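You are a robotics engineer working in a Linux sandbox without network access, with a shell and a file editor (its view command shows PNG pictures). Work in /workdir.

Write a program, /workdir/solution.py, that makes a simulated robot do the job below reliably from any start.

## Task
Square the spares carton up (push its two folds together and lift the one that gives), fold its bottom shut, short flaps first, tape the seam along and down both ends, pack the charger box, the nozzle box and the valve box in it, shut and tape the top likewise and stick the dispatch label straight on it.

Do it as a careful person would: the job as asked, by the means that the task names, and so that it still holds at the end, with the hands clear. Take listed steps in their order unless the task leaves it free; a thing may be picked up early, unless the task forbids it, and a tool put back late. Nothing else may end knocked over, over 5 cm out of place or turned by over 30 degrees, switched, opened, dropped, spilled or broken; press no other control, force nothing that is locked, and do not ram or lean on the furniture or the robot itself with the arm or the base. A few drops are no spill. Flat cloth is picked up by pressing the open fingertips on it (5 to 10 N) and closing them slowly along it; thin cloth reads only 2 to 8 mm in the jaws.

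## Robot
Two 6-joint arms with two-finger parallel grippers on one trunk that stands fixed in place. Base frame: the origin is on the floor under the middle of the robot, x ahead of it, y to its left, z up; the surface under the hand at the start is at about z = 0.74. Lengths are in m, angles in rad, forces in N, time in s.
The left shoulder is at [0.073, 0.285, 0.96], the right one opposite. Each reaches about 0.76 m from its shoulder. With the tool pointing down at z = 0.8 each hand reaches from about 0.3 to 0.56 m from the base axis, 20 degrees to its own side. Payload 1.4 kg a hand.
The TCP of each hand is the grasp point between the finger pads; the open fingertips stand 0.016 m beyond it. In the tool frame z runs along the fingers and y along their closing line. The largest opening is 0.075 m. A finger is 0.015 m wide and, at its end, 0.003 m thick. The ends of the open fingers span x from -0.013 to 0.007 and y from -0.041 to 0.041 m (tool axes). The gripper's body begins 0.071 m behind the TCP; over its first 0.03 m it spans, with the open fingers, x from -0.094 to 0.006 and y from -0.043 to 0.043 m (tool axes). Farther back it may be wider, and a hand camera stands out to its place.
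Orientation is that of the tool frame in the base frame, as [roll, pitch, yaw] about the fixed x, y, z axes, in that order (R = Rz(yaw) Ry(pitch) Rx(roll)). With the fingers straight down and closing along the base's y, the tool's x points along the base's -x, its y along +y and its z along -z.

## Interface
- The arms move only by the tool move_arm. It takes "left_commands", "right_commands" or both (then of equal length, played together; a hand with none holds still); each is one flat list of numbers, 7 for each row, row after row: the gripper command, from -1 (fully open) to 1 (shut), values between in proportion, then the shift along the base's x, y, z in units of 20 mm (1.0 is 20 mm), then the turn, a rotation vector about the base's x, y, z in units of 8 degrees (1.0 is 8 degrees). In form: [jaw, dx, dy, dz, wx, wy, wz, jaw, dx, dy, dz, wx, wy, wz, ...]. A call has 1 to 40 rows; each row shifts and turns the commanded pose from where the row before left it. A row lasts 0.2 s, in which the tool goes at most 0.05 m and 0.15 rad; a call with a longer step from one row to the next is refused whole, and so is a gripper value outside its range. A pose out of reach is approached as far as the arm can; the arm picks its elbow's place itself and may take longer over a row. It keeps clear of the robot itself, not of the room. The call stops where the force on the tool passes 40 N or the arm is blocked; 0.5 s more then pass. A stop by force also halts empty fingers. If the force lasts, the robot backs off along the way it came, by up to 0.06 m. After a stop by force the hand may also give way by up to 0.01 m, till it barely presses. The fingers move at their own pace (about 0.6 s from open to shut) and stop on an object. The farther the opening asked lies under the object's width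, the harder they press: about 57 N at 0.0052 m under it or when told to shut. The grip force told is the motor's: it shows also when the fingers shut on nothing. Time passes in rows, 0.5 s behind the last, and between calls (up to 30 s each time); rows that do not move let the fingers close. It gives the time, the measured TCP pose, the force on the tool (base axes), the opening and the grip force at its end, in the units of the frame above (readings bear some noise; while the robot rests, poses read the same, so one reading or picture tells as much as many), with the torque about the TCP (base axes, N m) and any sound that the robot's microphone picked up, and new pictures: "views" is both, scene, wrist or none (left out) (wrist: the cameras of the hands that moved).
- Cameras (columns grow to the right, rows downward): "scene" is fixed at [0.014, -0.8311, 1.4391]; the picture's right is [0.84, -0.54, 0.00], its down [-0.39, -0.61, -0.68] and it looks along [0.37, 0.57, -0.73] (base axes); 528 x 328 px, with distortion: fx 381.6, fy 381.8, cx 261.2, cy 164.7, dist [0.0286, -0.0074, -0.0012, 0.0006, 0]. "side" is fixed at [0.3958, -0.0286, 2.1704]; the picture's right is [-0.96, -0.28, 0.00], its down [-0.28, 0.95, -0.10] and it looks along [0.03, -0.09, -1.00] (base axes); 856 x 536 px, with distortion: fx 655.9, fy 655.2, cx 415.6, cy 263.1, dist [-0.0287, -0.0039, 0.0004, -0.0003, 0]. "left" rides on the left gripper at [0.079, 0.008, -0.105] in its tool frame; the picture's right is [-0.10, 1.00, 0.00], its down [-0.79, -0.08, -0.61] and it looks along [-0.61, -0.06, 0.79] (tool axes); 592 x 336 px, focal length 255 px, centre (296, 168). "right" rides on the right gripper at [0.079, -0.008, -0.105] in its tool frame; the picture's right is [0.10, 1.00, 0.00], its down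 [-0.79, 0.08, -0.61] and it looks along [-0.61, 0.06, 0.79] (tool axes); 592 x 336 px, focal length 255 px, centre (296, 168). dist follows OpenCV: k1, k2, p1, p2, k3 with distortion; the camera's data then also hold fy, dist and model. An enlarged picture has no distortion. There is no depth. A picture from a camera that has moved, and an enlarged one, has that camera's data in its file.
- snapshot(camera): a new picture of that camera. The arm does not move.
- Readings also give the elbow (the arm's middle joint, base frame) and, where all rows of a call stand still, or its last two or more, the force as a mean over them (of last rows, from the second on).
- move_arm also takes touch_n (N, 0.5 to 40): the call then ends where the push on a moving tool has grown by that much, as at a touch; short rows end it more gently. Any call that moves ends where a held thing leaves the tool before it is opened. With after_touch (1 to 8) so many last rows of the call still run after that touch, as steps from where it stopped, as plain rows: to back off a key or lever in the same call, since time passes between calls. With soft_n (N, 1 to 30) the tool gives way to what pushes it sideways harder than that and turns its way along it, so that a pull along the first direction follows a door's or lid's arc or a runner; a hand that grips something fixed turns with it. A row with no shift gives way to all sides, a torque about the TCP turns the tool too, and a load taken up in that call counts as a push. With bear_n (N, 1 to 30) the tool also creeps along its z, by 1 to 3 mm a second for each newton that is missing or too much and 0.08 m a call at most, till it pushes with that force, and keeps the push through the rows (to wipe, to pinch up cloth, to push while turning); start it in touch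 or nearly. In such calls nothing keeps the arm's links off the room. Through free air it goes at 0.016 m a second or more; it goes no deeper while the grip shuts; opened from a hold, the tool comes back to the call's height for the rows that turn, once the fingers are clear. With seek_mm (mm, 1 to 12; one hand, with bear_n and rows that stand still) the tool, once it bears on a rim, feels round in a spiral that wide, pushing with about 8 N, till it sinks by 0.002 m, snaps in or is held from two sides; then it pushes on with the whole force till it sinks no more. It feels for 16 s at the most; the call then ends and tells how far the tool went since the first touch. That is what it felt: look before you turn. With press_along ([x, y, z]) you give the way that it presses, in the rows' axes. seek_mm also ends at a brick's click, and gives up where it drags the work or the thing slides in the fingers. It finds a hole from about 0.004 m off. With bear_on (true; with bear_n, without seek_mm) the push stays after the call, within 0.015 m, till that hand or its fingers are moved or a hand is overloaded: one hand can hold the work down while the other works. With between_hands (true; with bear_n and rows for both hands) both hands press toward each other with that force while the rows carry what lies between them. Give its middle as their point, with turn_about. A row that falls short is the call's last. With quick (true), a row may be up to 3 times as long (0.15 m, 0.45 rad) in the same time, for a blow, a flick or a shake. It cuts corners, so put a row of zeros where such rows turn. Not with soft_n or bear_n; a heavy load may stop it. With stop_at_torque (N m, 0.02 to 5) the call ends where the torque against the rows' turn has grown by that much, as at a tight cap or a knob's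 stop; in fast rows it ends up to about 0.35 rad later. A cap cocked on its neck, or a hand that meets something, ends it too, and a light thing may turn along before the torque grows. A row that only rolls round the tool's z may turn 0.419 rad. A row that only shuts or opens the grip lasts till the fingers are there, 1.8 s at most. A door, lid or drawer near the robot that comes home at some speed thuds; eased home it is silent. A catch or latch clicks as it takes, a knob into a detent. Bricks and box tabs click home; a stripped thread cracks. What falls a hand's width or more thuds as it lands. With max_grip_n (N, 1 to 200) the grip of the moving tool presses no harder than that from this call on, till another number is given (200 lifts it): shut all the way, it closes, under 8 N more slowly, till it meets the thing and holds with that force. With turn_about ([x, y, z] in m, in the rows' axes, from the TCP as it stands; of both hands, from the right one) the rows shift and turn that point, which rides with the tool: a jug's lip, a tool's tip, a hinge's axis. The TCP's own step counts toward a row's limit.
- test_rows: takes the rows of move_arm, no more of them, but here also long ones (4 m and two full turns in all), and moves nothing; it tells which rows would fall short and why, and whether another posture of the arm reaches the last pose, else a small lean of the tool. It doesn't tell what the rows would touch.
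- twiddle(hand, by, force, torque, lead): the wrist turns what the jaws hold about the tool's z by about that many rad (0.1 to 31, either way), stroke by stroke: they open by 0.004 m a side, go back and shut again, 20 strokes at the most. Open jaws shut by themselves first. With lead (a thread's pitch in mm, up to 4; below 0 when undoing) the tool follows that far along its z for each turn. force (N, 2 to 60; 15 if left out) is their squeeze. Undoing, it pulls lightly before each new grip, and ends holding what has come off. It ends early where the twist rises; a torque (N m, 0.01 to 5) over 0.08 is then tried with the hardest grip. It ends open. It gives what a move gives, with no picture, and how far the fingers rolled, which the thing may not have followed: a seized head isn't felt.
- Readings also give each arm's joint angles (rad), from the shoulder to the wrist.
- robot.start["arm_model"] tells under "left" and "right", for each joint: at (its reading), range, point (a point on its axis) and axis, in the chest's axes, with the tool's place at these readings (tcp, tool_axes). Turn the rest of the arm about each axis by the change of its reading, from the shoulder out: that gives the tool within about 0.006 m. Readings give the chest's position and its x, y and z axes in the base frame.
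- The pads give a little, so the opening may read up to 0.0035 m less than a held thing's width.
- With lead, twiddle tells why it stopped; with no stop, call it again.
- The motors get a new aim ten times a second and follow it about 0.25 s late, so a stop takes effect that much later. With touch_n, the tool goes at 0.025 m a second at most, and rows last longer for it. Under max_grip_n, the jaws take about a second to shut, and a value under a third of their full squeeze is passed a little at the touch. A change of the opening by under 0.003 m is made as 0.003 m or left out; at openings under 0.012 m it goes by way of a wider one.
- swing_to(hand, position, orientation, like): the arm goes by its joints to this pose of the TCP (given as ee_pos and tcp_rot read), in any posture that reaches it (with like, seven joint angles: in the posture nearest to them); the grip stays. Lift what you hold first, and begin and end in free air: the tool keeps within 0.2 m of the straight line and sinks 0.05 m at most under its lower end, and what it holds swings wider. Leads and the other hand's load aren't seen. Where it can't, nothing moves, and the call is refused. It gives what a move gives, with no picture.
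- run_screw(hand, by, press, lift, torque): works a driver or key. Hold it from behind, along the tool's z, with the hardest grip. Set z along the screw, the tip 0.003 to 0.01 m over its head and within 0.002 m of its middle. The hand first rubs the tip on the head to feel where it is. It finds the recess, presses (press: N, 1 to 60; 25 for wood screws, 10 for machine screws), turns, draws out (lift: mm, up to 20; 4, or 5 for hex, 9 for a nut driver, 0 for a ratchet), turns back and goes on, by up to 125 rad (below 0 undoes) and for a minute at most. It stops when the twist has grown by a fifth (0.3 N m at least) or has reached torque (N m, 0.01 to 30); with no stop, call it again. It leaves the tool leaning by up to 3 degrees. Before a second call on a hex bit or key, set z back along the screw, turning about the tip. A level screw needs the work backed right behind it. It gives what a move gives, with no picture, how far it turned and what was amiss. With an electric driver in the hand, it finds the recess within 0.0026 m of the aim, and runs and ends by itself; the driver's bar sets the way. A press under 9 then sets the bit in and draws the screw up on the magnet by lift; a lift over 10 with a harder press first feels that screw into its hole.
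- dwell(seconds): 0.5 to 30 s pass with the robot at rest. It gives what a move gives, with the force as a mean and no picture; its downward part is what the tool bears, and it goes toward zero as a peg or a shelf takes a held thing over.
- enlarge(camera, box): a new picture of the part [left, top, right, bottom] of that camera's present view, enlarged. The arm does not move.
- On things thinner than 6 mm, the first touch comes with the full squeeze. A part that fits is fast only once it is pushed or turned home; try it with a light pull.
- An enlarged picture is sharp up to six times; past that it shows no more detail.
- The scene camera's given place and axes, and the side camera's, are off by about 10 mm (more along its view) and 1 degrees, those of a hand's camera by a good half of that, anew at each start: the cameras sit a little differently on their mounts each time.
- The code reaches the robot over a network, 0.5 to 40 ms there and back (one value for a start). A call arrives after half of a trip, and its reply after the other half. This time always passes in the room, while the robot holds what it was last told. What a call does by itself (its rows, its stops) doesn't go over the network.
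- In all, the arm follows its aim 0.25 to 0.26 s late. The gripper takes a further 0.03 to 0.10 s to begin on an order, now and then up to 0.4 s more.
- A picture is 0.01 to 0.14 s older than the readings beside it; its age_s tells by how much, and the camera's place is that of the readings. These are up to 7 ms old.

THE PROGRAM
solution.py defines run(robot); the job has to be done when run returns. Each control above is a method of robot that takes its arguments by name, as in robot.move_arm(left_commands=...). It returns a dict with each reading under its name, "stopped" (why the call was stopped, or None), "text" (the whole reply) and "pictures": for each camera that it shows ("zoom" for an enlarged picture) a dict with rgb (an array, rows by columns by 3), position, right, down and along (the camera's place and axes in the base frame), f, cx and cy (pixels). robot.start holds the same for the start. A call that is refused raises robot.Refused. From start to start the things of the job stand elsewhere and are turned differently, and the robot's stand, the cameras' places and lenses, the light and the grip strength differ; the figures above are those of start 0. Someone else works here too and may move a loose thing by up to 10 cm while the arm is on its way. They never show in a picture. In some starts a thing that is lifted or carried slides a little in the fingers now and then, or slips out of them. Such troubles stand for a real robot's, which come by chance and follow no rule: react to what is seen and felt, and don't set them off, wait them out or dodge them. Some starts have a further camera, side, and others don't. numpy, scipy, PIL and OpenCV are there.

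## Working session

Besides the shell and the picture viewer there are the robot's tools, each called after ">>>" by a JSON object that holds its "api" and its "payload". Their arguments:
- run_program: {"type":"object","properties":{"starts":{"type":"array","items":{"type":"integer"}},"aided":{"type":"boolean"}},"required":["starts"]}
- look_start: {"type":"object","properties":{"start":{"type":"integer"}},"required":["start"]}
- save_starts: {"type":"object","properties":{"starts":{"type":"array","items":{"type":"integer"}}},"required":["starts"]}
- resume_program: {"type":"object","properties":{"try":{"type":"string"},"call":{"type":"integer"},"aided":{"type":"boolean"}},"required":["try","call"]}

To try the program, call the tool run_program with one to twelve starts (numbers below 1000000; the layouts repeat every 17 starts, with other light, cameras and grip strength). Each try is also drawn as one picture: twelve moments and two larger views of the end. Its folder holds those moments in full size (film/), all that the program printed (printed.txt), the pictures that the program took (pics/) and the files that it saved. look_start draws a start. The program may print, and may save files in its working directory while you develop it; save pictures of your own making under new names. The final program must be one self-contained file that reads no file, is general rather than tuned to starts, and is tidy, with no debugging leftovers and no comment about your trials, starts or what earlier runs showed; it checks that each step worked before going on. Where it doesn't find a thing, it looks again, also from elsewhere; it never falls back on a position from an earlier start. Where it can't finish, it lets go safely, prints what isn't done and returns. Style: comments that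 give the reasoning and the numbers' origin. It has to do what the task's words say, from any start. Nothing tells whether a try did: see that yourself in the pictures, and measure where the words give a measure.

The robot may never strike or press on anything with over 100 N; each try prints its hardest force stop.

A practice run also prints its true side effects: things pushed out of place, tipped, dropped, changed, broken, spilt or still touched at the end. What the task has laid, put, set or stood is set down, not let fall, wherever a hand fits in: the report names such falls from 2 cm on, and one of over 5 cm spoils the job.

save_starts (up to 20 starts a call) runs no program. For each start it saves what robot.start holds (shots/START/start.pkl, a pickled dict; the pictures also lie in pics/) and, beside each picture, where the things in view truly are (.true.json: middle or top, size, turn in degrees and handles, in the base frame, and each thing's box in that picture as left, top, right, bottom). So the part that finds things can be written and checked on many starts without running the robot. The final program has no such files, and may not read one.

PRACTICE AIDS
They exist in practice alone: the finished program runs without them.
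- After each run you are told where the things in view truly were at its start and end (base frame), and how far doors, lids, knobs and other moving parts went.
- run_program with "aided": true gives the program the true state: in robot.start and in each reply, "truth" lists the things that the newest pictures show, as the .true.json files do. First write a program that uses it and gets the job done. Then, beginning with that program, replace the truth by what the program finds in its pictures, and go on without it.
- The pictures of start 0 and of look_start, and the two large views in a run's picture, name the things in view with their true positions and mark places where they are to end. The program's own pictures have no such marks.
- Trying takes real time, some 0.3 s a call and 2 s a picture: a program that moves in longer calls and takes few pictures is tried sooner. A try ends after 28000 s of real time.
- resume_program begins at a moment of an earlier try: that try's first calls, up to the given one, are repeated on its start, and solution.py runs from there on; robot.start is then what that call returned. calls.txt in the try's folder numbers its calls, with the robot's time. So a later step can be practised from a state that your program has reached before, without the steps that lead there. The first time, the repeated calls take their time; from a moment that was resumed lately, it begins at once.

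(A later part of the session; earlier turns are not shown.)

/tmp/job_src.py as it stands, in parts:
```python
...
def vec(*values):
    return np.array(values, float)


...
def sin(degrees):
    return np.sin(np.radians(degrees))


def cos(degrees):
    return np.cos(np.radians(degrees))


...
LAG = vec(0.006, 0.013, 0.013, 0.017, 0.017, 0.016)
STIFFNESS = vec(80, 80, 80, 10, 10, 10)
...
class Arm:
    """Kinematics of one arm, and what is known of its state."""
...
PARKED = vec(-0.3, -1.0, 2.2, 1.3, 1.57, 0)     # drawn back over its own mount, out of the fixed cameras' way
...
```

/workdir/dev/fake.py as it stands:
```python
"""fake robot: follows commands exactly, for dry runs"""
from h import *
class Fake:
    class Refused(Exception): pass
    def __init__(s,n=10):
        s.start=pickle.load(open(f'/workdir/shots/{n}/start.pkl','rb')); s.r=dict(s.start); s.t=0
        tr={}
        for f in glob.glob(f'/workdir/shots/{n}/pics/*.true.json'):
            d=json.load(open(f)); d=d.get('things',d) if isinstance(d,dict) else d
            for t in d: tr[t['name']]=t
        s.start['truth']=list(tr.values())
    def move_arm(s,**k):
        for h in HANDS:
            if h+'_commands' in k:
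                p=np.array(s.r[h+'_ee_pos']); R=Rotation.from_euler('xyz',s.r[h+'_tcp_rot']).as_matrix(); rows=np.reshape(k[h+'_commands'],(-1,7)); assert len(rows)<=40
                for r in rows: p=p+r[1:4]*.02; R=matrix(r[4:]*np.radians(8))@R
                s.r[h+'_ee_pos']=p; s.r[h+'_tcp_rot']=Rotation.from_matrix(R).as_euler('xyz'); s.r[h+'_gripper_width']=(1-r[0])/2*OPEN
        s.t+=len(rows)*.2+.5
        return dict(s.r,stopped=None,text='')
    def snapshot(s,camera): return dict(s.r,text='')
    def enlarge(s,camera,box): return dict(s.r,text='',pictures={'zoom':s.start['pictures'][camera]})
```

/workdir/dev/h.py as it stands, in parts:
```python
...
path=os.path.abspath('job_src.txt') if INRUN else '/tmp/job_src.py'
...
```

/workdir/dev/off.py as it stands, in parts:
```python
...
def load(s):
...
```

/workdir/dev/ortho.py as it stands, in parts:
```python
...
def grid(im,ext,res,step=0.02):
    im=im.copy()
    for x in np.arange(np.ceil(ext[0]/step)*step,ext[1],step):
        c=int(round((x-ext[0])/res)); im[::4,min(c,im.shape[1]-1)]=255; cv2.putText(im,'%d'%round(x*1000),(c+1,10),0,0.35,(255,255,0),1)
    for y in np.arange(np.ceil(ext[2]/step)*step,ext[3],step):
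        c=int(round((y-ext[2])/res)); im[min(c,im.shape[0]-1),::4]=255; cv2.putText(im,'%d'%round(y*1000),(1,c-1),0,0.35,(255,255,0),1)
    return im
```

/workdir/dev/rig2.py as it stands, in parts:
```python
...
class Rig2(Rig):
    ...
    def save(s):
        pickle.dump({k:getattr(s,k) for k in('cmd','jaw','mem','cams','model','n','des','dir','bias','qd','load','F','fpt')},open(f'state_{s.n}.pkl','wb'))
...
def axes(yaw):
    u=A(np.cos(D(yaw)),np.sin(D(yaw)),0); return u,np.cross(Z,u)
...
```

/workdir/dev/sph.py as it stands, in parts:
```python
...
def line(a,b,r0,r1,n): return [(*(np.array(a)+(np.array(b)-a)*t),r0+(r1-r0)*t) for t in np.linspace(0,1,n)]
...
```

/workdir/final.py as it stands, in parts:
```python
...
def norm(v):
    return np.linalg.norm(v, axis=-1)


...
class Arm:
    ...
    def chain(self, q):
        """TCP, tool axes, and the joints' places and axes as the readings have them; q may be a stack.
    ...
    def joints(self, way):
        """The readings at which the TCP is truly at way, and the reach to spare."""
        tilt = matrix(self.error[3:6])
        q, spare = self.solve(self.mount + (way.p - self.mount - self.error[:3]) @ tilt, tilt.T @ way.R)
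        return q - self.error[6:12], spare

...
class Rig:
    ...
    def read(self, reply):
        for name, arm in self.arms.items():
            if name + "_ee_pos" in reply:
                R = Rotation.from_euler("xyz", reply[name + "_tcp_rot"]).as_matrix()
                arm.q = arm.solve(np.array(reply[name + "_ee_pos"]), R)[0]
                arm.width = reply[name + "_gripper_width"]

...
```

View /workdir/pics/a.png

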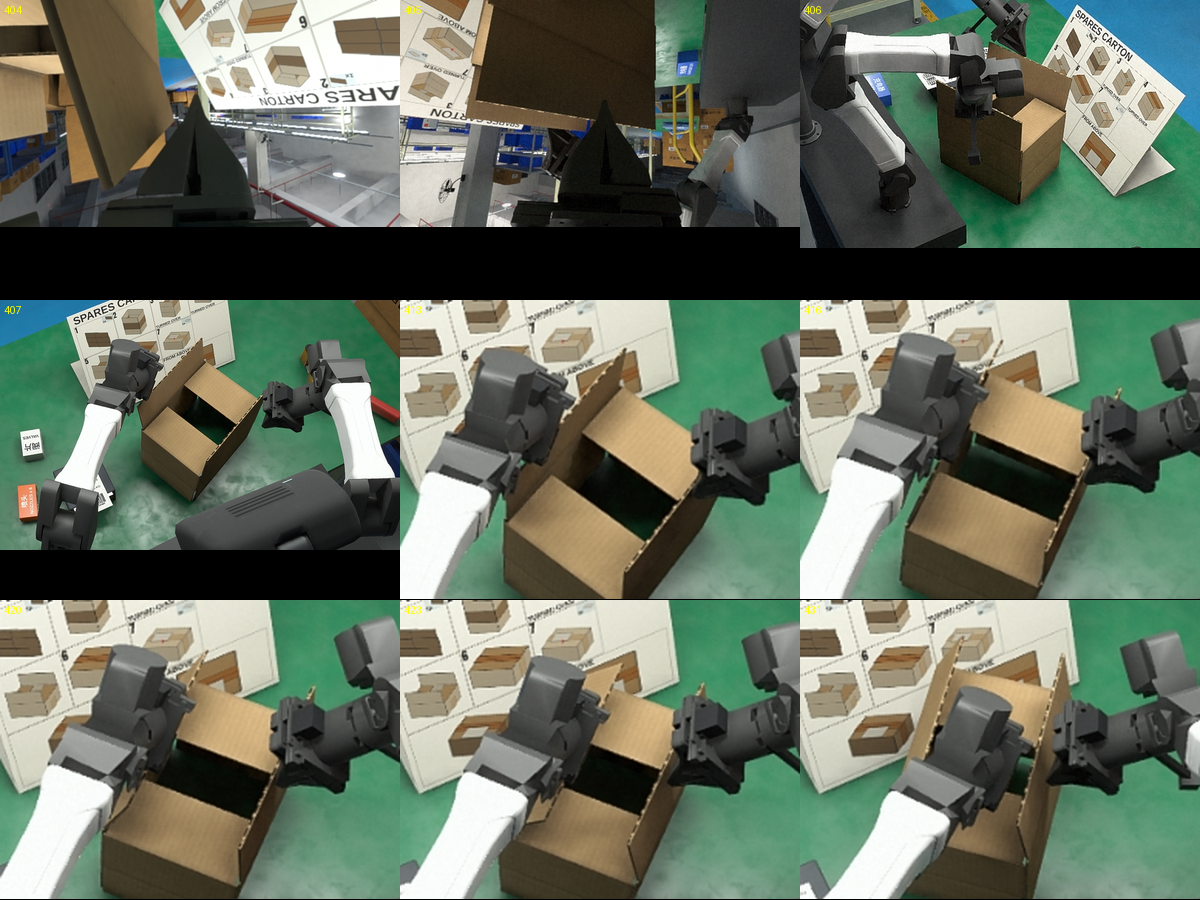

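```bash
cd /workdir && dev/G 084_start0 452 660 150 | grep -v "plan\|bent" | sed 's/ t [-0-9.,]* / /' | head -75
```

```text
453   | sh 88 b 92,91,90,44 0.322,-0.270,0.876 yaw -58 | l [-10 1 -10] [1 1 -3] r [3 -2 -2] [-1 0 -3]
459 see_carton carton 92 92 near 53 far 24 x 0.407 y -0.229 yaw -60 shear 89 (0.61 265) | sh 88 b 92,91,53,23 0.315,-0.273,0.876 yaw -59
459 DONE shut 0 
466 glance carton 92 92 near 53 far 24 x 0.406 y -0.230 yaw -59 shear 87 (0.55 224) | sh 88 b 92,91,53,23 0.315,-0.273,0.876 yaw -59
470   | sh 88 b 92,91,53,28 0.313,-0.274,0.876 yaw -59 | l [-6 -3 -5] [0 0 0] r [0 -1 -3] [0 0 0]
474   | sh 88 b 92,91,54,32 0.312,-0.274,0.876 yaw -59 | l [2 1 -14] [-2 2 2] r [3 -2 -1] [0 0 1]
476   | sh 88 b 92,91,58,34 0.311,-0.275,0.876 yaw -59 | l [5 1 -13] [-3 1 2] r [2 -2 -1] [0 0 0]
480   | sh 88 b 92,91,62,28 0.311,-0.274,0.876 yaw -58 | l [-5 -1 -1] [0 0 -1] r [2 -1 0] [0 0 0]
482   | sh 88 b 92,91,65,28 0.312,-0.274,0.876 yaw -58 | l [-4 -1 -5] [0 0 0] r [2 -1 2] [0 0 0]
486   | sh 88 b 92,91,70,27 0.314,-0.273,0.876 yaw -58 | l [-3 2 -13] [-1 1 1] r [3 -1 1] [0 0 -1]
489   | sh 88 b 92,91,75,27 0.313,-0.273,0.876 yaw -58 | l [-4 1 -11] [0 1 1] r [4 0 2] [-1 0 -1]
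491   | sh 88 b 92,91,81,31 0.314,-0.273,0.876 yaw -58 | l [-3 0 -7] [0 0 0] r [4 0 2] [-1 -1 -2]
493   | sh 88 b 92,91,90,40 0.317,-0.271,0.876 yaw -58 | l [-7 -3 -3] [1 1 -4] r [2 -1 -3] [-1 -1 -4]
499 see_carton carton 92 92 near 53 far 24 x 0.406 y -0.229 yaw -61 shear 89 (0.57 246) | sh 88 b 92,91,53,23 0.313,-0.273,0.876 yaw -59
506 glance carton 92 92 near 53 far 20 x 0.404 y -0.230 yaw -59 shear 87 (0.49 203) | sh 88 b 92,91,53,23 0.313,-0.273,0.876 yaw -59
510   | sh 88 b 92,91,53,26 0.312,-0.274,0.876 yaw -59 | l [-5 -4 -6] [0 0 1] r [0 -1 -2] [0 0 0]
513   | sh 88 b 92,91,54,28 0.311,-0.274,0.876 yaw -59 | l [2 -3 -13] [-3 2 2] r [4 -3 -1] [0 1 0]
515   | sh 88 b 92,91,58,33 0.310,-0.275,0.876 yaw -59 | l [3 0 -14] [-3 2 2] r [4 -4 -1] [0 1 -2]
518   | sh 88 b 92,91,63,28 0.310,-0.274,0.876 yaw -58 | l [-7 -2 -7] [0 0 0] r [3 -1 -1] [-1 0 1]
520   | sh 88 b 92,91,65,28 0.310,-0.273,0.876 yaw -58 | l [-5 -2 -8] [0 1 0] r [3 -1 1] [0 0 -1]
522   | sh 88 b 92,91,69,28 0.311,-0.273,0.876 yaw -58 | l [-3 -1 -9] [0 1 1] r [3 -1 3] [0 1 -2]
526   | sh 88 b 92,91,75,28 0.312,-0.272,0.876 yaw -59 | l [-2 3 -18] [-2 2 2] r [5 -1 2] [0 0 -3]
528   | sh 88 b 92,91,81,31 0.311,-0.273,0.876 yaw -59 | l [-2 3 -9] [0 0 0] r [4 0 1] [-1 0 -3]
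530   | sh 88 b 92,91,90,42 0.315,-0.271,0.876 yaw -59 | l [-7 0 -7] [1 0 -3] r [1 -1 -3] [-1 -1 -4]
536 see_carton carton 92 92 near 53 far 23 x 0.404 y -0.227 yaw -62 shear 89 (0.61 264) | sh 88 b 92,91,53,24 0.312,-0.269,0.876 yaw -60
543 glance carton 92 92 near 53 far 23 x 0.403 y -0.227 yaw -60 shear 88 (0.58 239) | sh 88 b 92,91,53,24 0.312,-0.269,0.876 yaw -60
549   | sh 88 b 92,91,53,28 0.309,-0.270,0.876 yaw -60 | l [-1 -2 -16] [-2 2 3] r [3 0 -2] [-1 -1 2]
551   | sh 88 b 92,91,53,28 0.309,-0.270,0.876 yaw -60 | l [4 0 -17] [-3 2 3] r [1 0 0] [-1 -1 1]
553   | sh 88 b 92,91,57,31 0.308,-0.270,0.876 yaw -60 | l [7 2 -13] [-3 1 2] r [1 0 1] [0 0 1]
557   | sh 88 b 92,91,60,28 0.309,-0.270,0.876 yaw -60 | l [-5 -2 -1] [0 0 0] r [3 0 2] [0 -1 0]
559   | sh 88 b 92,91,65,28 0.310,-0.270,0.876 yaw -60 | l [-4 -2 -6] [0 0 0] r [3 0 2] [-1 -1 0]
561   | sh 88 b 92,91,70,28 0.311,-0.269,0.876 yaw -60 | l [-4 -2 -11] [-1 1 1] r [3 0 2] [0 0 -1]
564   | sh 88 b 92,91,75,28 0.312,-0.269,0.876 yaw -60 | l [-3 1 -12] [0 1 1] r [5 0 2] [-1 0 -2]
566   | sh 88 b 92,91,81,33 0.313,-0.268,0.876 yaw -60 | l [-4 0 -9] [0 0 0] r [6 -1 2] [-1 -1 -2]
569   | sh 88 b 92,91,90,44 0.319,-0.264,0.876 yaw -60 | l [-10 -5 -9] [1 1 -3] r [3 -1 -2] [-1 -1 -2]
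575 see_carton carton 92 92 near 53 far 26 x 0.405 y -0.225 yaw -63 shear 89 (0.56 241) | sh 88 b 92,91,53,24 0.311,-0.268,0.876 yaw -60
575 DONE shut 0 
582 glance carton 92 92 near 53 far 23 x 0.403 y -0.227 yaw -60 shear 87 (0.54 223) | sh 88 b 92,91,53,24 0.311,-0.268,0.876 yaw -60
588   | sh 88 b 92,91,53,27 0.309,-0.269,0.876 yaw -60 | l [1 -3 -15] [-2 3 3] r [2 -1 -3] [-1 -1 1]
590   | sh 88 b 92,91,54,27 0.308,-0.269,0.876 yaw -60 | l [5 -2 -12] [-3 2 3] r [2 -1 -2] [0 0 0]
594   | sh 88 b 92,91,56,27 0.309,-0.269,0.876 yaw -60 | l [-5 -5 0] [0 0 0] r [4 -1 1] [-1 0 1]
596   | sh 88 b 92,91,59,27 0.310,-0.268,0.876 yaw -60 | l [-3 -5 -3] [0 0 0] r [3 -1 1] [0 0 0]
600   | sh 88 b 92,91,64,27 0.311,-0.267,0.876 yaw -60 | l [1 -3 -13] [-2 2 2] r [4 -1 1] [0 0 0]
604   | sh 88 b 92,91,70,27 0.311,-0.267,0.876 yaw -60 | l [0 0 -13] [-1 1 2] r [6 -1 2] [-1 0 -1]
607   | sh 88 b 92,91,75,27 0.311,-0.268,0.876 yaw -60 | l [0 -1 -11] [-1 1 2] r [6 0 2] [-1 -1 -1]
609   | sh 88 b 92,91,80,30 0.311,-0.267,0.876 yaw -60 | l [0 -2 -6] [-1 1 1] r [6 0 3] [-1 -1 -1]
611   | sh 88 b 92,91,90,40 0.314,-0.266,0.876 yaw -60 | l [-4 -6 -3] [0 1 -3] r [2 -1 -2] [-1 -1 -4]
617 see_carton carton 92 92 near 53 far 26 x 0.403 y -0.227 yaw -61 shear 88 (0.60 266) | sh 88 b 92,91,53,25 0.311,-0.269,0.876 yaw -60
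624 glance carton 92 92 near 53 far 26 x 0.403 y -0.227 yaw -60 shear 88 (0.55 228) | sh 88 b 92,91,53,25 0.311,-0.269,0.876 yaw -60
628   | sh 88 b 92,91,53,27 0.309,-0.270,0.876 yaw -60 | l [-3 -4 -3] [0 0 0] r [1 -1 -1] [0 0 0]
630   | sh 88 b 92,91,54,33 0.309,-0.270,0.876 yaw -60 | l [1 -4 -8] [-2 1 1] r [2 -1 -2] [0 0 0]
633   | sh 88 b 92,91,57,37 0.309,-0.270,0.876 yaw -60 | l [-4 -4 3] [-1 -1 -2] r [2 -2 -1] [0 0 -1]
635   | sh 88 b 92,91,60,45 0.309,-0.270,0.876 yaw -60 | l [0 -3 -2] [-2 0 -1] r [3 -2 1] [0 1 -1]
637   | sh 88 b 92,91,66,47 0.308,-0.271,0.876 yaw -60 | l [6 -2 1] [-2 0 -1] r [3 -3 1] [0 1 -2]
639   | sh 88 b 92,91,71,53 0.308,-0.271,0.876 yaw -60 | l [9 -3 4] [-2 0 -2] r [4 -3 1] [0 1 -3]
642   | sh 88 b 92,91,76,60 0.307,-0.271,0.876 yaw -60 | l [11 -6 6] [-3 1 -3] r [5 -3 1] [0 1 -3]
644   | sh 88 b 92,91,83,70 0.306,-0.271,0.876 yaw -60 | l [12 -2 4] [-3 0 -4] r [6 -4 0] [-1 1 -3]
647   | sh 88 b 92,91,90,90 0.308,-0.271,0.876 yaw -60 | l [3 3 -7] [-1 0 -7] r [2 -3 -3] [-1 0 -3]
653 see_carton carton 92 92 near 53 far 52 x 0.401 y -0.229 yaw -60 shear 88 (0.51 215) | sh 88 b 92,91,53,52 0.308,-0.270,0.876 yaw -60
653 DONE shut 0 
660 refresh gun x 0.494 y -0.717 yaw 21 (0.53 143) | gun 18,0,-0(0.53 143)
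660 shift gun [-0.12 0.04 0 ] 0.958 
660 shifting -0.08 [0.423 0.31 0.852] 1.0 
```

```bash
cd /workdir && dev/G 084_start0 1085 1150 170 | sed 's/ b [-0-9.,]* / /' | head -40
```

```text
1086   | sh 88 t 92,54,-0,-4.0 0.448,-0.225,0.792 yaw -64 | l [1 1 3] [1 -2 -1] r [-1 1 -6] [-1 2 -1]
1088   | sh 88 t 92,67,-0,-4.0 0.448,-0.225,0.792 yaw -64 | l [1 1 3] [0 -1 -1] r [-2 0 -6] [0 1 -1]
1090   | sh 88 t 92,77,-0,-4.0 0.448,-0.225,0.792 yaw -64 | l [1 2 3] [0 0 -1] r [-4 -1 -2] [0 1 -3]
1092   | sh 88 t 92,85,-0,-4.0 0.448,-0.225,0.792 yaw -64 | l [1 2 3] [0 0 -1] r [-5 -1 -4] [0 0 -3]
1095 plan left 8/50 0/57 -8/57 -8/64 0.185 | r [-6 -1 -5] [0 0 -3]
1100 glance carton 92 86 near -2 far 2 x 0.389 y -0.264 yaw -64 shear 90 sealed 1 (0.57 180) | sh 88 t 92,86,-0,-1.2 0.448,-0.225,0.792 yaw -64
1104   | sh 88 t 92,86,4.3,-1.2 0.448,-0.225,0.792 yaw -64 | l [2 -3 -5] [-2 1 2] r [-5 -1 -6] [0 0 -2]
1106   | sh 88 t 92,86,6.1,-1.2 0.448,-0.225,0.792 yaw -64 | l [5 0 -5] [-3 0 1] r [-5 -1 -6] [0 0 -2]
1108   | sh 88 t 92,86,13,-1.2 0.448,-0.225,0.792 yaw -64 | l [5 -1 -6] [-4 0 1] r [-5 -1 -6] [0 0 -2]
1112   | sh 88 t 92,87,13,-1.2 0.438,-0.220,0.792 yaw -60 | l [5 11 -9] [-4 -4 -2] r [-7 0 -7] [1 0 -1]
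1116   | sh 88 t 92,87,26,-1.2 0.423,-0.223,0.792 yaw -56 | l [9 10 -22] [-6 -2 -1] r [-7 -1 -8] [1 0 -1]
1118   | sh 88 t 92,88,22,-1.2 0.400,-0.225,0.792 yaw -48 | l [6 10 -19] [-4 -4 -4] r [-8 -1 -8] [1 0 -1]
1120   | sh 88 t 92,88,21,-1.2 0.400,-0.225,0.792 yaw -48 | l [16 15 -15] [-3 -4 -5] r [-7 -1 -8] [1 0 -1]
1122 right off | sh 88 t 92,64,9,-1.2 0.367,-0.236,0.792 yaw -38 | l [-8 13 -40] [-3 1 0]
1126   | sh 88 t 92,62,8.6,-1.2 0.367,-0.236,0.792 yaw -38 | l [-4 3 -10] [1 -1 0]
1130   | sh 88 t 92,62,8.6,-1.2 0.363,-0.237,0.792 yaw -36 | l [-3 26 -31] [0 -3 -2]
1135 see_carton carton 95 66 near -2 far 10 x 0.328 y -0.308 yaw -35 shear 90 sealed 1 (0.61 234) | sh 88 t 92,62,8.6,-1.2 0.363,-0.237,0.792 yaw -36
1135 trouble: a short flap did not stay down ['work:2641', 'attempt:2625', 'shut:1845']
1148 see_carton carton 90 64 near -2 far 10 x 0.329 y -0.306 yaw -36 shear 90 sealed 1 (0.76 365) | sh 88 t 92,62,8.6,-1.2 0.363,-0.237,0.792 yaw -36
```

```bash
cd /workdir && dev/P 084_start0 579 600 0.41 -0.2 0.98 0.16
```

```text
[(579, '624_left.png'), (580, '625_right.png'), (581, '626_zoom.png'), (582, '627_zoom.png'), (588, '633_side.png'), (590, '635_side.png'), (594, '639_side.png'), (596, '641_side.png'), (600, '645_side.png')]
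```

View /workdir/pics/a.png

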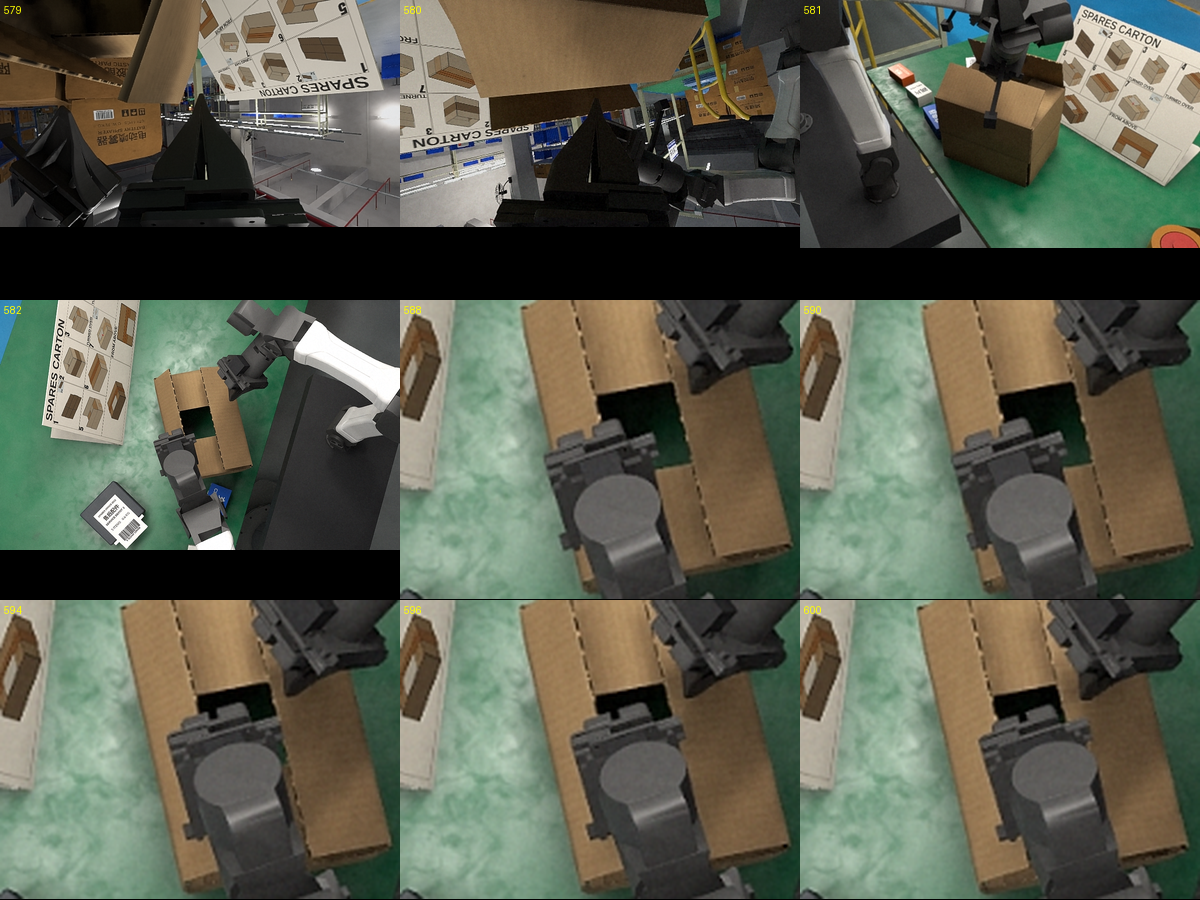

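```bash
cd /workdir && cat > dev/J <<'E'
#!/usr/bin/env python
"""J RUN hand from to: joint log: (command - measured) mrad, (aim - measured), drift"""
import sys,glob,pickle,numpy as np
d=glob.glob(f'/workdir/runs/{sys.argv[1]}*')[0]
f=lambda v:' '.join('%4d'%x for x in np.round(v))
for n,name,c,q,aim,drift,bias,push,w,fn in pickle.load(open(d+'/joints.pkl','rb')):
    if name==sys.argv[2] and int(sys.argv[3])<=n<=int(sys.argv[4]): print(n,fn[:5],'q',f(q*100),'|c-q',f((c-q)*1e3),'|a-q',f((aim-q)*1e3),'|',''.join('+' if x>.9 else '-' if x<-.9 else 'o' for x in drift),'b',f(bias*1e3),'|',f(push))
E
chmod +x dev/J; dev/J 084_start0 left 576 600
```

```text
577 trave q   82   63  114   44  144  -11 |c-q    4  -30   18  -21   15   15 |a-q   -2  -17    5   -4   -2   -1 | +-+-++ b    0    0    0    0    0    0 |    0    0    0
583 move q   83   68  108   44  145  -10 |c-q    4   29  -33   14    6   11 |a-q   -2   16  -20   -1  -11   -5 | ++-o++ b    0    0    0    0    0    0 |    0    0    0
584 trim q   82   69  105   45  143  -12 |c-q    3   27  -23   10  -13  -11 |a-q   -1   -2   10   -4   10    7 | ++-o-- b   -2   16  -20   -1   -6   -3 |    0    0    0
585 move q   87   69  110   41  146   -8 |c-q    7  -15    9  -10   12   18 |a-q   -4  -21   13   -2   17    1 | +-+-++ b   -2   16  -20   -1   -6   -3 |   -1    0    0
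586 move q   87   68  111   41  147   -8 |c-q    5  -23    2   15   13   12 |a-q   -2  -27    7    7   10   -4 | +-+o++ b   -2   16  -20   -1   -6   -3 |    0    0    0
587 move q   87   68  111   42  147   -8 |c-q    7  -28  -16   28   12   14 |a-q    0  -32    6    6    9   -2 | +-o+++ b   -2   16  -20   -1   -6   -3 |    0    0    0
589 move q   89   67  113   41  150   -7 |c-q   11  -27    9   -6    2   16 |a-q    4  -32   14    6   -2    1 | +-+-++ b   -2   16  -20   -1   -6   -3 |    0    0    0
591 move q   91   76   85   67  150   -6 |c-q    6   30  -20   57    1   12 |a-q   -6   -4    8   26    8   -6 | ++-+++ b   -2   16  -20   -1   -6   -3 |   -1   -1   -1
592 move q   90   76   90   68  148   -8 |c-q   -8  -11    8  -21  -14  -12 |a-q   -8  -20   10  -20   29    2 | --+--- b   -2   16  -20   -1   -6   -3 |   -1   -1   -1
593 move q   90   77   87   68  147   -8 |c-q   -5   26  -22   17    7   -6 |a-q   -3   -5    9   -5   31    6 | o+-+oo b   -2   16  -20   -1   -6   -3 |    0    0    0
595 move q   91   76   93   63  150   -7 |c-q    3  -11   15  -20   22   17 |a-q   -3  -16   20   -9   17    2 | +-+-++ b   -2   16  -20   -1   -6   -3 |    0    0    0
597 move q   93   75  100   58  151   -6 |c-q    2  -20   10  -13   17   15 |a-q   -4  -26   15   -3   11    1 | +-+-++ b   -2   16  -20   -1   -6   -3 |    0    0    0
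598 move q   93   75  101   57  152   -5 |c-q    4  -19   -4   20   16   13 |a-q   -2  -25    4   11   10   -2 | +-oo++ b   -2   16  -20   -1   -6   -3 |    0    0    0
599 move q   93   75  101   57  152   -5 |c-q    7  -22    0   31   16   10 |a-q    1  -28    6    8   10   -5 | +-++++ b   -2   16  -20   -1   -6   -3 |    0    0    0
```

```bash
cd /workdir && cat > dev/fric.py <<'E'
from h import *
import matplotlib; matplotlib.use('Agg'); import matplotlib.pyplot as plt
fig,ax=plt.subplots(2,3,figsize=(15,9)); D=[]
for s in (0,2,3,6,7,8):
    L=pickle.load(open(f'/workdir/runs/084_start{s}/joints.pkl','rb')); last={}
    for r in L: last[(r[0],r[1])]=r
    for i,(n,name,c,q,aim,drift,bias,push,w,fn) in enumerate(L):
        if fn!='travel' or w or (i+1<len(L) and L[i+1][9]=='travel' and L[i+1][0]==n+1 and L[i+1][1]==name) : continue
        a=Arm(name); p,R,pl,axes=a.chain(q)
        # gravity torque: upper arm, forearm, wrist+hand
        ms=[(0.5*(pl[1]+pl[2]),1.5,1),(0.5*(pl[2]+pl[3]),1.0,2),(pl[4],.5,3),(p+R@vec(-.03,0,-.11),.7,5)]
        g=np.array([sum(np.cross(m-pl[j],-Z*9.8*k)@axes[j] for m,k,last_ in ms if last_>=j) for j in range(6)])
        D.append((s,name=='left',*g,*(c-q),*drift))
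D=np.array(D); np.save('/tmp/fric.npy',D)
for j in range(6):
    A=ax[j//3][j%3]; ok=np.abs(D[:,14+j])>.99
    A.scatter(D[ok,2+j],D[ok,8+j]*1e3,c=D[ok,0],marker='.',cmap='tab10',s=14); A.set_title(f'J{j+1}'); A.set_ylim(-45,45); A.grid()
plt.tight_layout(); plt.savefig('/workdir/pics/a.png',dpi=75); print(len(D))
E
cd dev && python fric.py
```

```text
Traceback (most recent call last):
  File "/workdir/dev/fric.py", line 2, in <module>
    import matplotlib; matplotlib.use('Agg'); import matplotlib.pyplot as plt
    ^^^^^^^^^^^^^^^^^
ModuleNotFoundError: No module named 'matplotlib'
```

```bash
cd /workdir/dev && python - <<'E'
s=open('fric.py').read()
s=s.replace("import matplotlib; matplotlib.use('Agg'); import matplotlib.pyplot as plt\nfig,ax=plt.subplots(2,3,figsize=(15,9)); D=[]","D=[]")
s=s[:s.index("for j in range(6):\n    A=ax")]+'''
im=np.full((700,1200,3),255,np.uint8); col={0:(255,0,0),2:(0,160,0),3:(0,0,255),6:(200,0,200),7:(0,160,200),8:(0,0,0)}
for j in range(6):
    ox,oy=(j%3)*400,(j//3)*350; ok=np.abs(D[:,14+j])>.99; g=D[ok,2+j]; lo,hi=g.min()-1e-3,g.max()+1e-3
    for v in range(-40,41,10): cv2.line(im,(ox+10,oy+175-v*4),(ox+390,oy+175-v*4),(220,220,220) if v else (120,120,120))
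    for r in D[ok]: cv2.circle(im,(int(ox+10+380*(r[2+j]-lo)/(hi-lo)),int(oy+175-np.clip(r[8+j]*1e3,-43,43)*4)),2,col[int(r[0])],-1 if r[1] else 1)
    cv2.putText(im,'J%d %.1f..%.1f'%(j+1,lo,hi),(ox+12,oy+14),0,.5,(0,0,0))
cv2.imwrite('/workdir/pics/a.png',im); print(len(D))
'''
open('fric.py','w').write(s)
E
python fric.py
```

```text
909
```

View /workdir/pics/a.png

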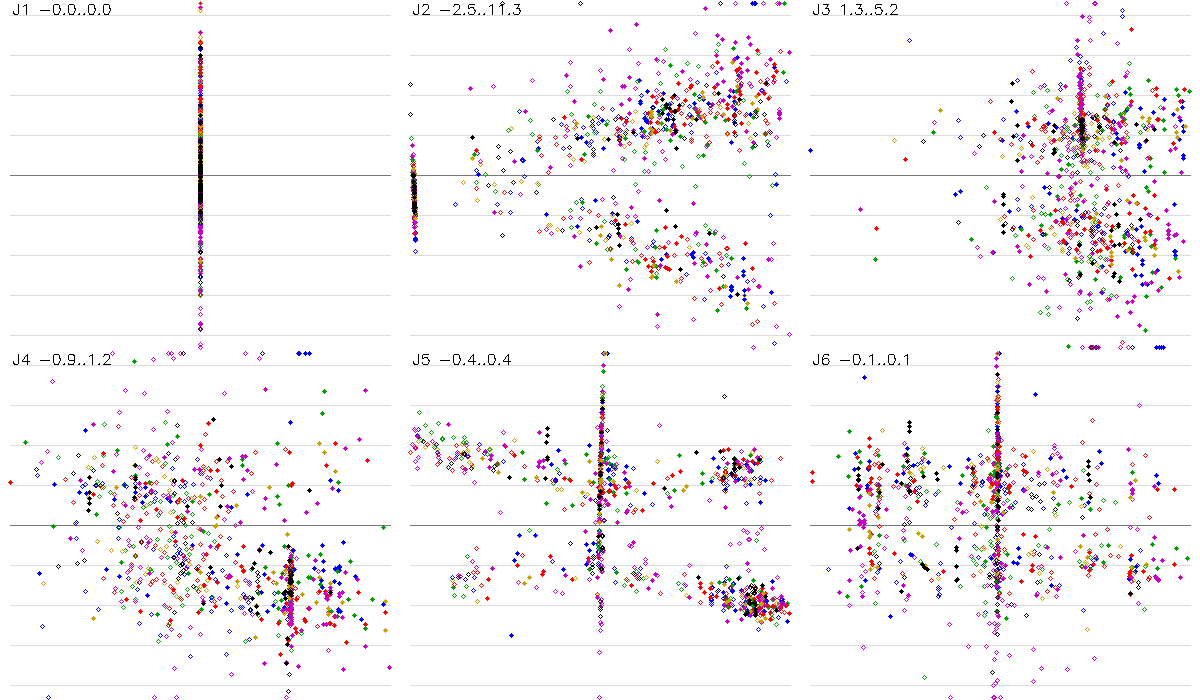

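```bash
cd /workdir/dev && cat > fric2.py <<'E'
from h import *
from scipy.optimize import least_squares
D=[]
runs=[f'084_start{s}' for s in (0,2,3,6,7,8)]+[os.path.basename(os.path.dirname(f)) for f in glob.glob('/workdir/runs/08[0-3]*/joints.pkl')]
for ri,run in enumerate(runs):
    L=pickle.load(open(f'/workdir/runs/{run}/joints.pkl','rb')); prev={}
    for i,(n,name,c,q,aim,drift,bias,push,w,fn) in enumerate(L):
        q0=prev.get(name,q); prev[name]=q
        if fn not in('travel','move') or w or push.any() or (i+1<len(L) and L[i+1][9]==fn=='travel' and L[i+1][0]==n+1 and L[i+1][1]==name): continue
        if norm(aim-PARKED)<.1: continue
        a=Arm(name); p,R,pl,axes=a.chain(q)
        ms=[(0.5*(pl[1]+pl[2]),1.5,1),(0.5*(pl[2]+pl[3]),1.0,2),(pl[4],.5,3),(p+R@vec(-.03,0,-.11),.7,5)]
        g=np.array([sum(np.cross(m-pl[j],-Z*9.8*k)@axes[j] for m,k,l in ms if l>=j) for j in range(6)])
        good=(np.abs(drift)>.99)&((q-q0)*drift>.02)
        D.append((int(run.split('start')[1]),name=='left',*g,*(c-q),*(drift*good),fn=='move'))
D=np.array(D); print(len(D))
for j in range(6):
    for sel,tag in [(np.ones(len(D),bool),'all'),(D[:,20]==1,'move')]+[((D[:,0]==s)&(D[:,1]==l),f'{s}{"rl"[l]}') for s in (0,2,3,6,7,8) for l in (0,1)]:
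        ok=sel&(D[:,14+j]!=0); g,y,s=D[ok,2+j],D[ok,8+j]*1e3,D[ok,14+j]
        if ok.sum()<15: continue
        A=np.column_stack([s,s*np.abs(g),g])
        if tag not in('all','move'): A=(A[:,:2]@x0[:2])[:,None]; y=y-x0[2]*g
        x=least_squares(lambda x:A@x-y,np.zeros(A.shape[1]),loss='soft_l1',f_scale=2).x
        if tag=='all': x0=x
        if tag in('all','move'): print(f'\nJ{j+1}',tag,ok.sum(),np.round(x,2),'mad %.1f'%np.median(np.abs(A@x-y)),'old %.1f'%np.median(np.abs(s*LAG[j]*1e3-y)),end=' ')
        else: print(tag,'%.2f'%x[0],end=' ')
E
python fric2.py
```

```text
1950

J1 all 1183 [4.2 0.  0. ] mad 2.8 old 3.1 
J1 move 344 [6.45 0.   0.  ] mad 2.5 old 2.5 0r 1.10 0l 0.94 2r 0.92 2l 0.90 3r 0.98 3l 1.17 6r 0.75 6l 0.95 7r 1.50 7l 0.75 8r 0.96 8l 0.63 
J2 all 1425 [ 3.85  2.07 -0.25] mad 4.1 old 6.8 
J2 move 543 [ 5.81  1.93 -0.13] mad 4.0 old 8.5 0r 1.05 0l 0.98 2r 1.01 2l 0.95 3r 0.95 3l 1.04 6r 0.97 6l 1.09 7r 0.86 7l 1.06 8r 0.88 8l 0.97 
J3 all 1403 [ 2.88  2.7  -0.56] mad 4.9 old 5.4 
J3 move 574 [ 5.65  2.32 -0.6 ] mad 5.3 old 5.7 0r 1.00 0l 1.03 2r 0.97 2l 1.09 3r 1.00 3l 1.01 6r 0.90 6l 0.98 7r 0.92 7l 1.09 8r 0.93 8l 0.92 
J4 all 1538 [11.86 10.08  3.19] mad 6.1 old 6.9 
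J4 move 634 [19.79  4.43  3.24] mad 6.2 old 7.3 0r 1.11 0l 0.92 2r 1.09 2l 1.03 3r 1.03 3l 1.09 6r 1.02 6l 0.98 7r 1.13 7l 0.99 8r 0.90 8l 0.94 
J5 all 1081 [10.77 17.98 -9.39] mad 2.3 old 3.7 
J5 move 254 [ 10.89  24.28 -10.53] mad 4.1 old 5.3 0r 0.98 0l 0.99 2r 1.10 2l 0.96 3r 0.96 3l 1.03 6r 0.85 6l 1.05 7r 1.02 7l 0.99 8r 0.86 8l 1.08 
J6 all 1203 [ 11.64 -12.41   9.25] mad 3.9 old 6.1 
J6 move 348 [13.79 -0.87 24.23] mad 4.5 old 5.5 0r 0.87 0l 1.09 2r 0.80 2l 1.01 3r 1.12 3l 1.00 6r 1.21 6l 0.92 7r 1.12 7l 0.82 8r 0.80 8l 1.13 
```

```bash
cd /workdir/dev && cat > fric3.py <<'E'
from h import *
from scipy.optimize import least_squares
D=[]
runs=[f'084_start{s}' for s in (0,2,3,6,7,8)]+[os.path.basename(os.path.dirname(f)) for f in glob.glob('/workdir/runs/08[0-3]*/joints.pkl')]
for ri,run in enumerate(runs):
    L=pickle.load(open(f'/workdir/runs/{run}/joints.pkl','rb')); prev={}
    for i,(n,name,c,q,aim,drift,bias,push,w,fn) in enumerate(L):
        q0=prev.get(name,q); prev[name]=q
        if fn not in('travel','move') or w or push.any() or (i+1<len(L) and L[i+1][9]==fn=='travel' and L[i+1][0]==n+1 and L[i+1][1]==name): continue
        if norm(aim-PARKED)<.1: continue
        good=(np.abs(drift)>.99)&((q-q0)*drift>.02)
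        D.append((ri,name=='left',*q,*(c-q),*(drift*good),fn=='move',n,*(q-q0)))
D=np.array(D); Q=D[:,2:8]; Yv=D[:,8:14]*1e3; S=D[:,14:20]
def levers(pt):
    out=np.zeros((len(D),6))
    for l,name in enumerate(('right','left')):
        m=D[:,1]==l; p,R,pl,ax=Arm(name).chain(Q[m]); P=pt(p,R,pl)
        out[m]=(np.cross(P[:,None]-pl[:,:6],-Z)*ax).sum(-1)
    return out
E_=levers(lambda p,R,pl:pl[:,2])*[1,1,0,0,0,0]; W_=levers(lambda p,R,pl:pl[:,3])*[1,1,1,0,0,0]; K_=levers(lambda p,R,pl:pl[:,4])*[1,1,1,1,0,0]
H0=levers(lambda p,R,pl:p); Hz=levers(lambda p,R,pl:p+R[...,2])-H0; Hx=levers(lambda p,R,pl:p+R[...,0])-H0
def model(x):
    g=x[0]*E_+x[1]*W_+x[2]*K_+x[3]*(H0+x[4]*Hz+x[5]*Hx)
    return S*(x[6:12]+x[12]*np.abs(g)*1e3/STIFFNESS)+x[13]*g*1e3/STIFFNESS,g
for sel,tag in((D[:,20]==1,'move'),(D[:,20]>=0,'all')):
    ok=(S!=0)&sel[:,None]
    x=least_squares(lambda x:np.r_[(model(x)[0]-Yv)[ok],(x[12]-.16)*1000],np.r_[12,5,5,7,-.11,-.03,6,6,6,12,12,12,.16,0],loss='soft_l1',f_scale=3).x
    r=np.where(ok,Yv-model(x)[0],np.nan); print(tag,np.round(x,3),'mad',np.round(np.nanmedian(np.abs(r),0),1))
for j in range(6):
    m=~np.isnan(r[:,j]); i=np.flatnonzero(m); same=[(a,b) for a,b in zip(i,i[1:]) if D[a,0]==D[b,0] and D[a,1]==D[b,1] and D[b,21]-D[a,21]<6]
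    a,b=np.array(same).T; rc=np.clip(r[:,j],-15,15)
    best=max(((np.hypot(np.mean(rc[m]*S[m,j]**k*np.sin(f*Q[m,j])),np.mean(rc[m]*S[m,j]**k*np.cos(f*Q[m,j]))),f,k) for f in np.arange(1,300,.5) for k in(0,1)))
    print('J',j+1,'auto %.2f'%np.corrcoef(rc[a],rc[b])[0,1],'corr',[round(np.corrcoef(rc[m&~np.isnan(r[:,k])],np.clip(r[m&~np.isnan(r[:,k]),k],-15,15))[0,1],2) for k in range(6)],'ripple',np.round(best,1),'dist %.2f'%np.corrcoef(rc[m]*S[m,j],np.abs(D[m,22+j]))[0,1])
E
python fric3.py
```

```text
move [  7.401  10.14  -13.238  21.238  -0.2    -0.045   6.493   6.691   7.306  21.547  11.029  13.707   0.16   -0.018] mad [2.5 4.3 5.3 6.5 4.3 4.5]
all [11.432 19.003 -1.45   0.881  0.634 -0.036  4.196  3.806  5.297 12.17   9.737 11.112  0.16  -0.023] mad [2.8 4.1 5.  6.4 2.7 3.9]
J 1 auto 0.33 corr [1.0, -0.09, 0.02, -0.11, 0.17, 0.62] ripple [0.8 1.  0. ] dist -0.30
J 2 auto 0.32 corr [-0.09, 1.0, -0.62, 0.29, 0.13, -0.26] ripple [0.5 1.  0. ] dist -0.13
J 3 auto 0.41 corr [0.02, -0.62, 1.0, -0.58, 0.01, 0.16] ripple [1. 1. 0.] dist -0.02
J 4 auto 0.29 corr [-0.11, 0.29, -0.58, 1.0, -0.07, -0.22] ripple [0.8 1.  0. ] dist -0.06
J 5 auto -0.03 corr [0.17, 0.13, 0.01, -0.07, 1.0, 0.03] ripple [ 0.6 20.5  0. ] dist 0.06
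J 6 auto 0.13 corr [0.62, -0.26, 0.16, -0.22, 0.03, 1.0] ripple [0.7 1.  1. ] dist -0.02
```

```bash
cd /workdir/dev && cat lay.py full.py | head -90; cat ed.py
```

```text
"""a bench for layout n with everything where it truly is"""
from fake import *
TR=pickle.load(open('/workdir/dev/truths17.pkl','rb'))
EDGES=pickle.load(open('/workdir/dev/edges.pkl','rb')) if os.path.exists('/workdir/dev/edges.pkl') else {}
def bench(n):
    f=Fake(n); d=Dev(f); b=Top(d); T=TR[n]; b.unseen=[]; b.table_edges=EDGES.get(n,np.array([[-1.,0,.22],[0,1,-.4]]))
    v=lambda k,dy=0,**o:dict(x=T[k]['centre'][0],y=T[k]['centre'][1],yaw=wrap(T[k]['yaw']+dy),**o)
    b.things['feeder']=v('dispatch label',90)
    b.things['leaflet']=v('carton leaflet',90) if 'carton leaflet' in T else dict(x=.82,y=-.25,yaw=0)
    b.things['gun']=v('red tape gun') if 'red tape gun' in T else dict(x=.52,y=-.6,yaw=10)
    for k,dy in(('charger box',0),('nozzle box',0),('valve box',90)): b.things[k]=v(k,dy,name=k)
    c=v('c') if 'c' in T else dict(x=.45,y=-.17,yaw=-90); u=heading(c['yaw'])
    b.things['carton']=flat_carton(c['x']+.085*u[0],c['y']+.085*u[1],c['yaw'])
    for a in b.arms.values(): a.q=PARKED.copy()
    b.rig.restart()
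    for hd,a in b.arms.items(): p,R=a.chain(a.q)[:2]; f.r[hd+'_ee_pos']=p; f.r[hd+'_tcp_rot']=Rotation.from_matrix(R).as_euler('xyz')
    return b,d
"""dry run of the whole job on layouts: the arms follow their aims, the cameras confirm what is believed"""
import sys; sys.path.insert(0,'/workdir/dev')
from lay import *
import h,io
def read(r,reply):
    for a in r.arms.values():
        if a.aim is None: continue
        a.q=a.aim; hw=getattr(a,'hw',0)
        if a.jaw>hw: a.hw=hw=0
        a.width=max(a.jaw,hw)
_read=Rig.read
Bench.refit=lambda *a,**k:True; Bench.snap=lambda *a:None; Bench.zooms=lambda *a:[]; h.dump=lambda *a,**k:None
Fake.dwell=lambda s,**k:dict(s.r,text='',stopped=None)
Bench.see_held=lambda s,h,g,p:g
_g=Rig.grip
def _grip(r,n,o,force=200):
    f=sys._getframe(1); c=f.f_code.co_name
    if o==0: r.arms[n].hw={'grip_gun':.021,'take_box':f.f_locals.get('width'),'take_label':0}.get(c,.003)
    return _g(r,n,o,force)
Rig.grip=_grip
def _it(s):
    for hand,arm in s.arms.items(): o=s.carton.u*arm.side; s.look(hand,s.carton.centre+o*.1,.3,1,(25,40,55),o)
    return True
Taper.is_taped=_it
Labeller.see_label=lambda s,v,values,sup:values
def _shl(s): s.look("right",s.carton.top+Z*.07,0.24,2,(45,60,78),s.carton.u); return s.label
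Labeller.see_held_label=_shl
def _la(s): s.park('left'); s.look('right',s.carton.top,.25,2,(60,78)); return 0
Labeller.label_angle=_la
def _ci(s,name,hand='right'): s.look(hand,s.carton.centre+.03*s.carton.u,.32,1,(70,85)); del s.things[name]; s.packed.append(name); return True
Packer.check_in=_ci
_sh=Squarer.shove
def shove(s,goal):
    ok=_sh(s,goal); s.note('shove',ok,vec(goal['x'],goal['y'],goal['yaw']))
    if ok: s.things['carton']=dict(goal)
    return ok
Squarer.shove=shove
Job.take_stock=lambda s:(_ for _ in ()).throw(SystemExit)
if __name__=='__main__':
  V='-v' in sys.argv
  for n in [int(a) for a in sys.argv[1:] if a.isdigit()] or range(17):
    Rig.read=_read; b,d=bench(n); Rig.read=read; d.f=io.StringIO(); t=time.time()
    try: b.work(b.next_step); left=b.finish()
    except SystemExit: left='STOPPED'
    except Exception: left=traceback.format_exc()[-700:]
    L=[l.split('] ',1)[1].replace(' |  |','') for l in d.f.getvalue().split('\n') if l]
    print('==',n,left,'sim',round(d.robot.t),'cpu',round(time.time()-t))
    for l in L:
        low=[float(x) for x in re.findall(r'(?<![\[\d.-])(-?\d\.\d+)(?: \[[^\]]*\](?: -?\d+ -?[\d.]+)?)?\s*$',l.split('|')[0])] if l.startswith(('plan','pinch','anchor','box','relay','shift','swing','peel','lay')) else []
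        if V and not l.startswith((' .','(')) or l.startswith(('trouble','shove','relay','bent','bring')) or any(x<.3 for x in low): print('   ',l[:190])
    sys.stdout.flush()
def sub(p,*pairs):
    p='/workdir/'+(p if '/' in p else 'src/'+[f for f in sorted(__import__('os').listdir('/workdir/src')) if f.startswith(p)][0]); s=open(p).read()
    for a,b in zip(pairs[::2],pairs[1::2]):
        assert s.count(a)==1,(p,s.count(a),a); s=s.replace(a,b)
    open(p,'w').write(s)
def cut(p,a,b,new):
    """replace from a up to b (or the end)"""
    p='/workdir/src/'+[f for f in sorted(__import__('os').listdir('/workdir/src')) if f.startswith(p)][0]; s=open(p).read()
    i=s.index(a); j=s.index(b,i+1) if b else len(s); open(p,'w').write(s[:i]+new+s[j:])
```

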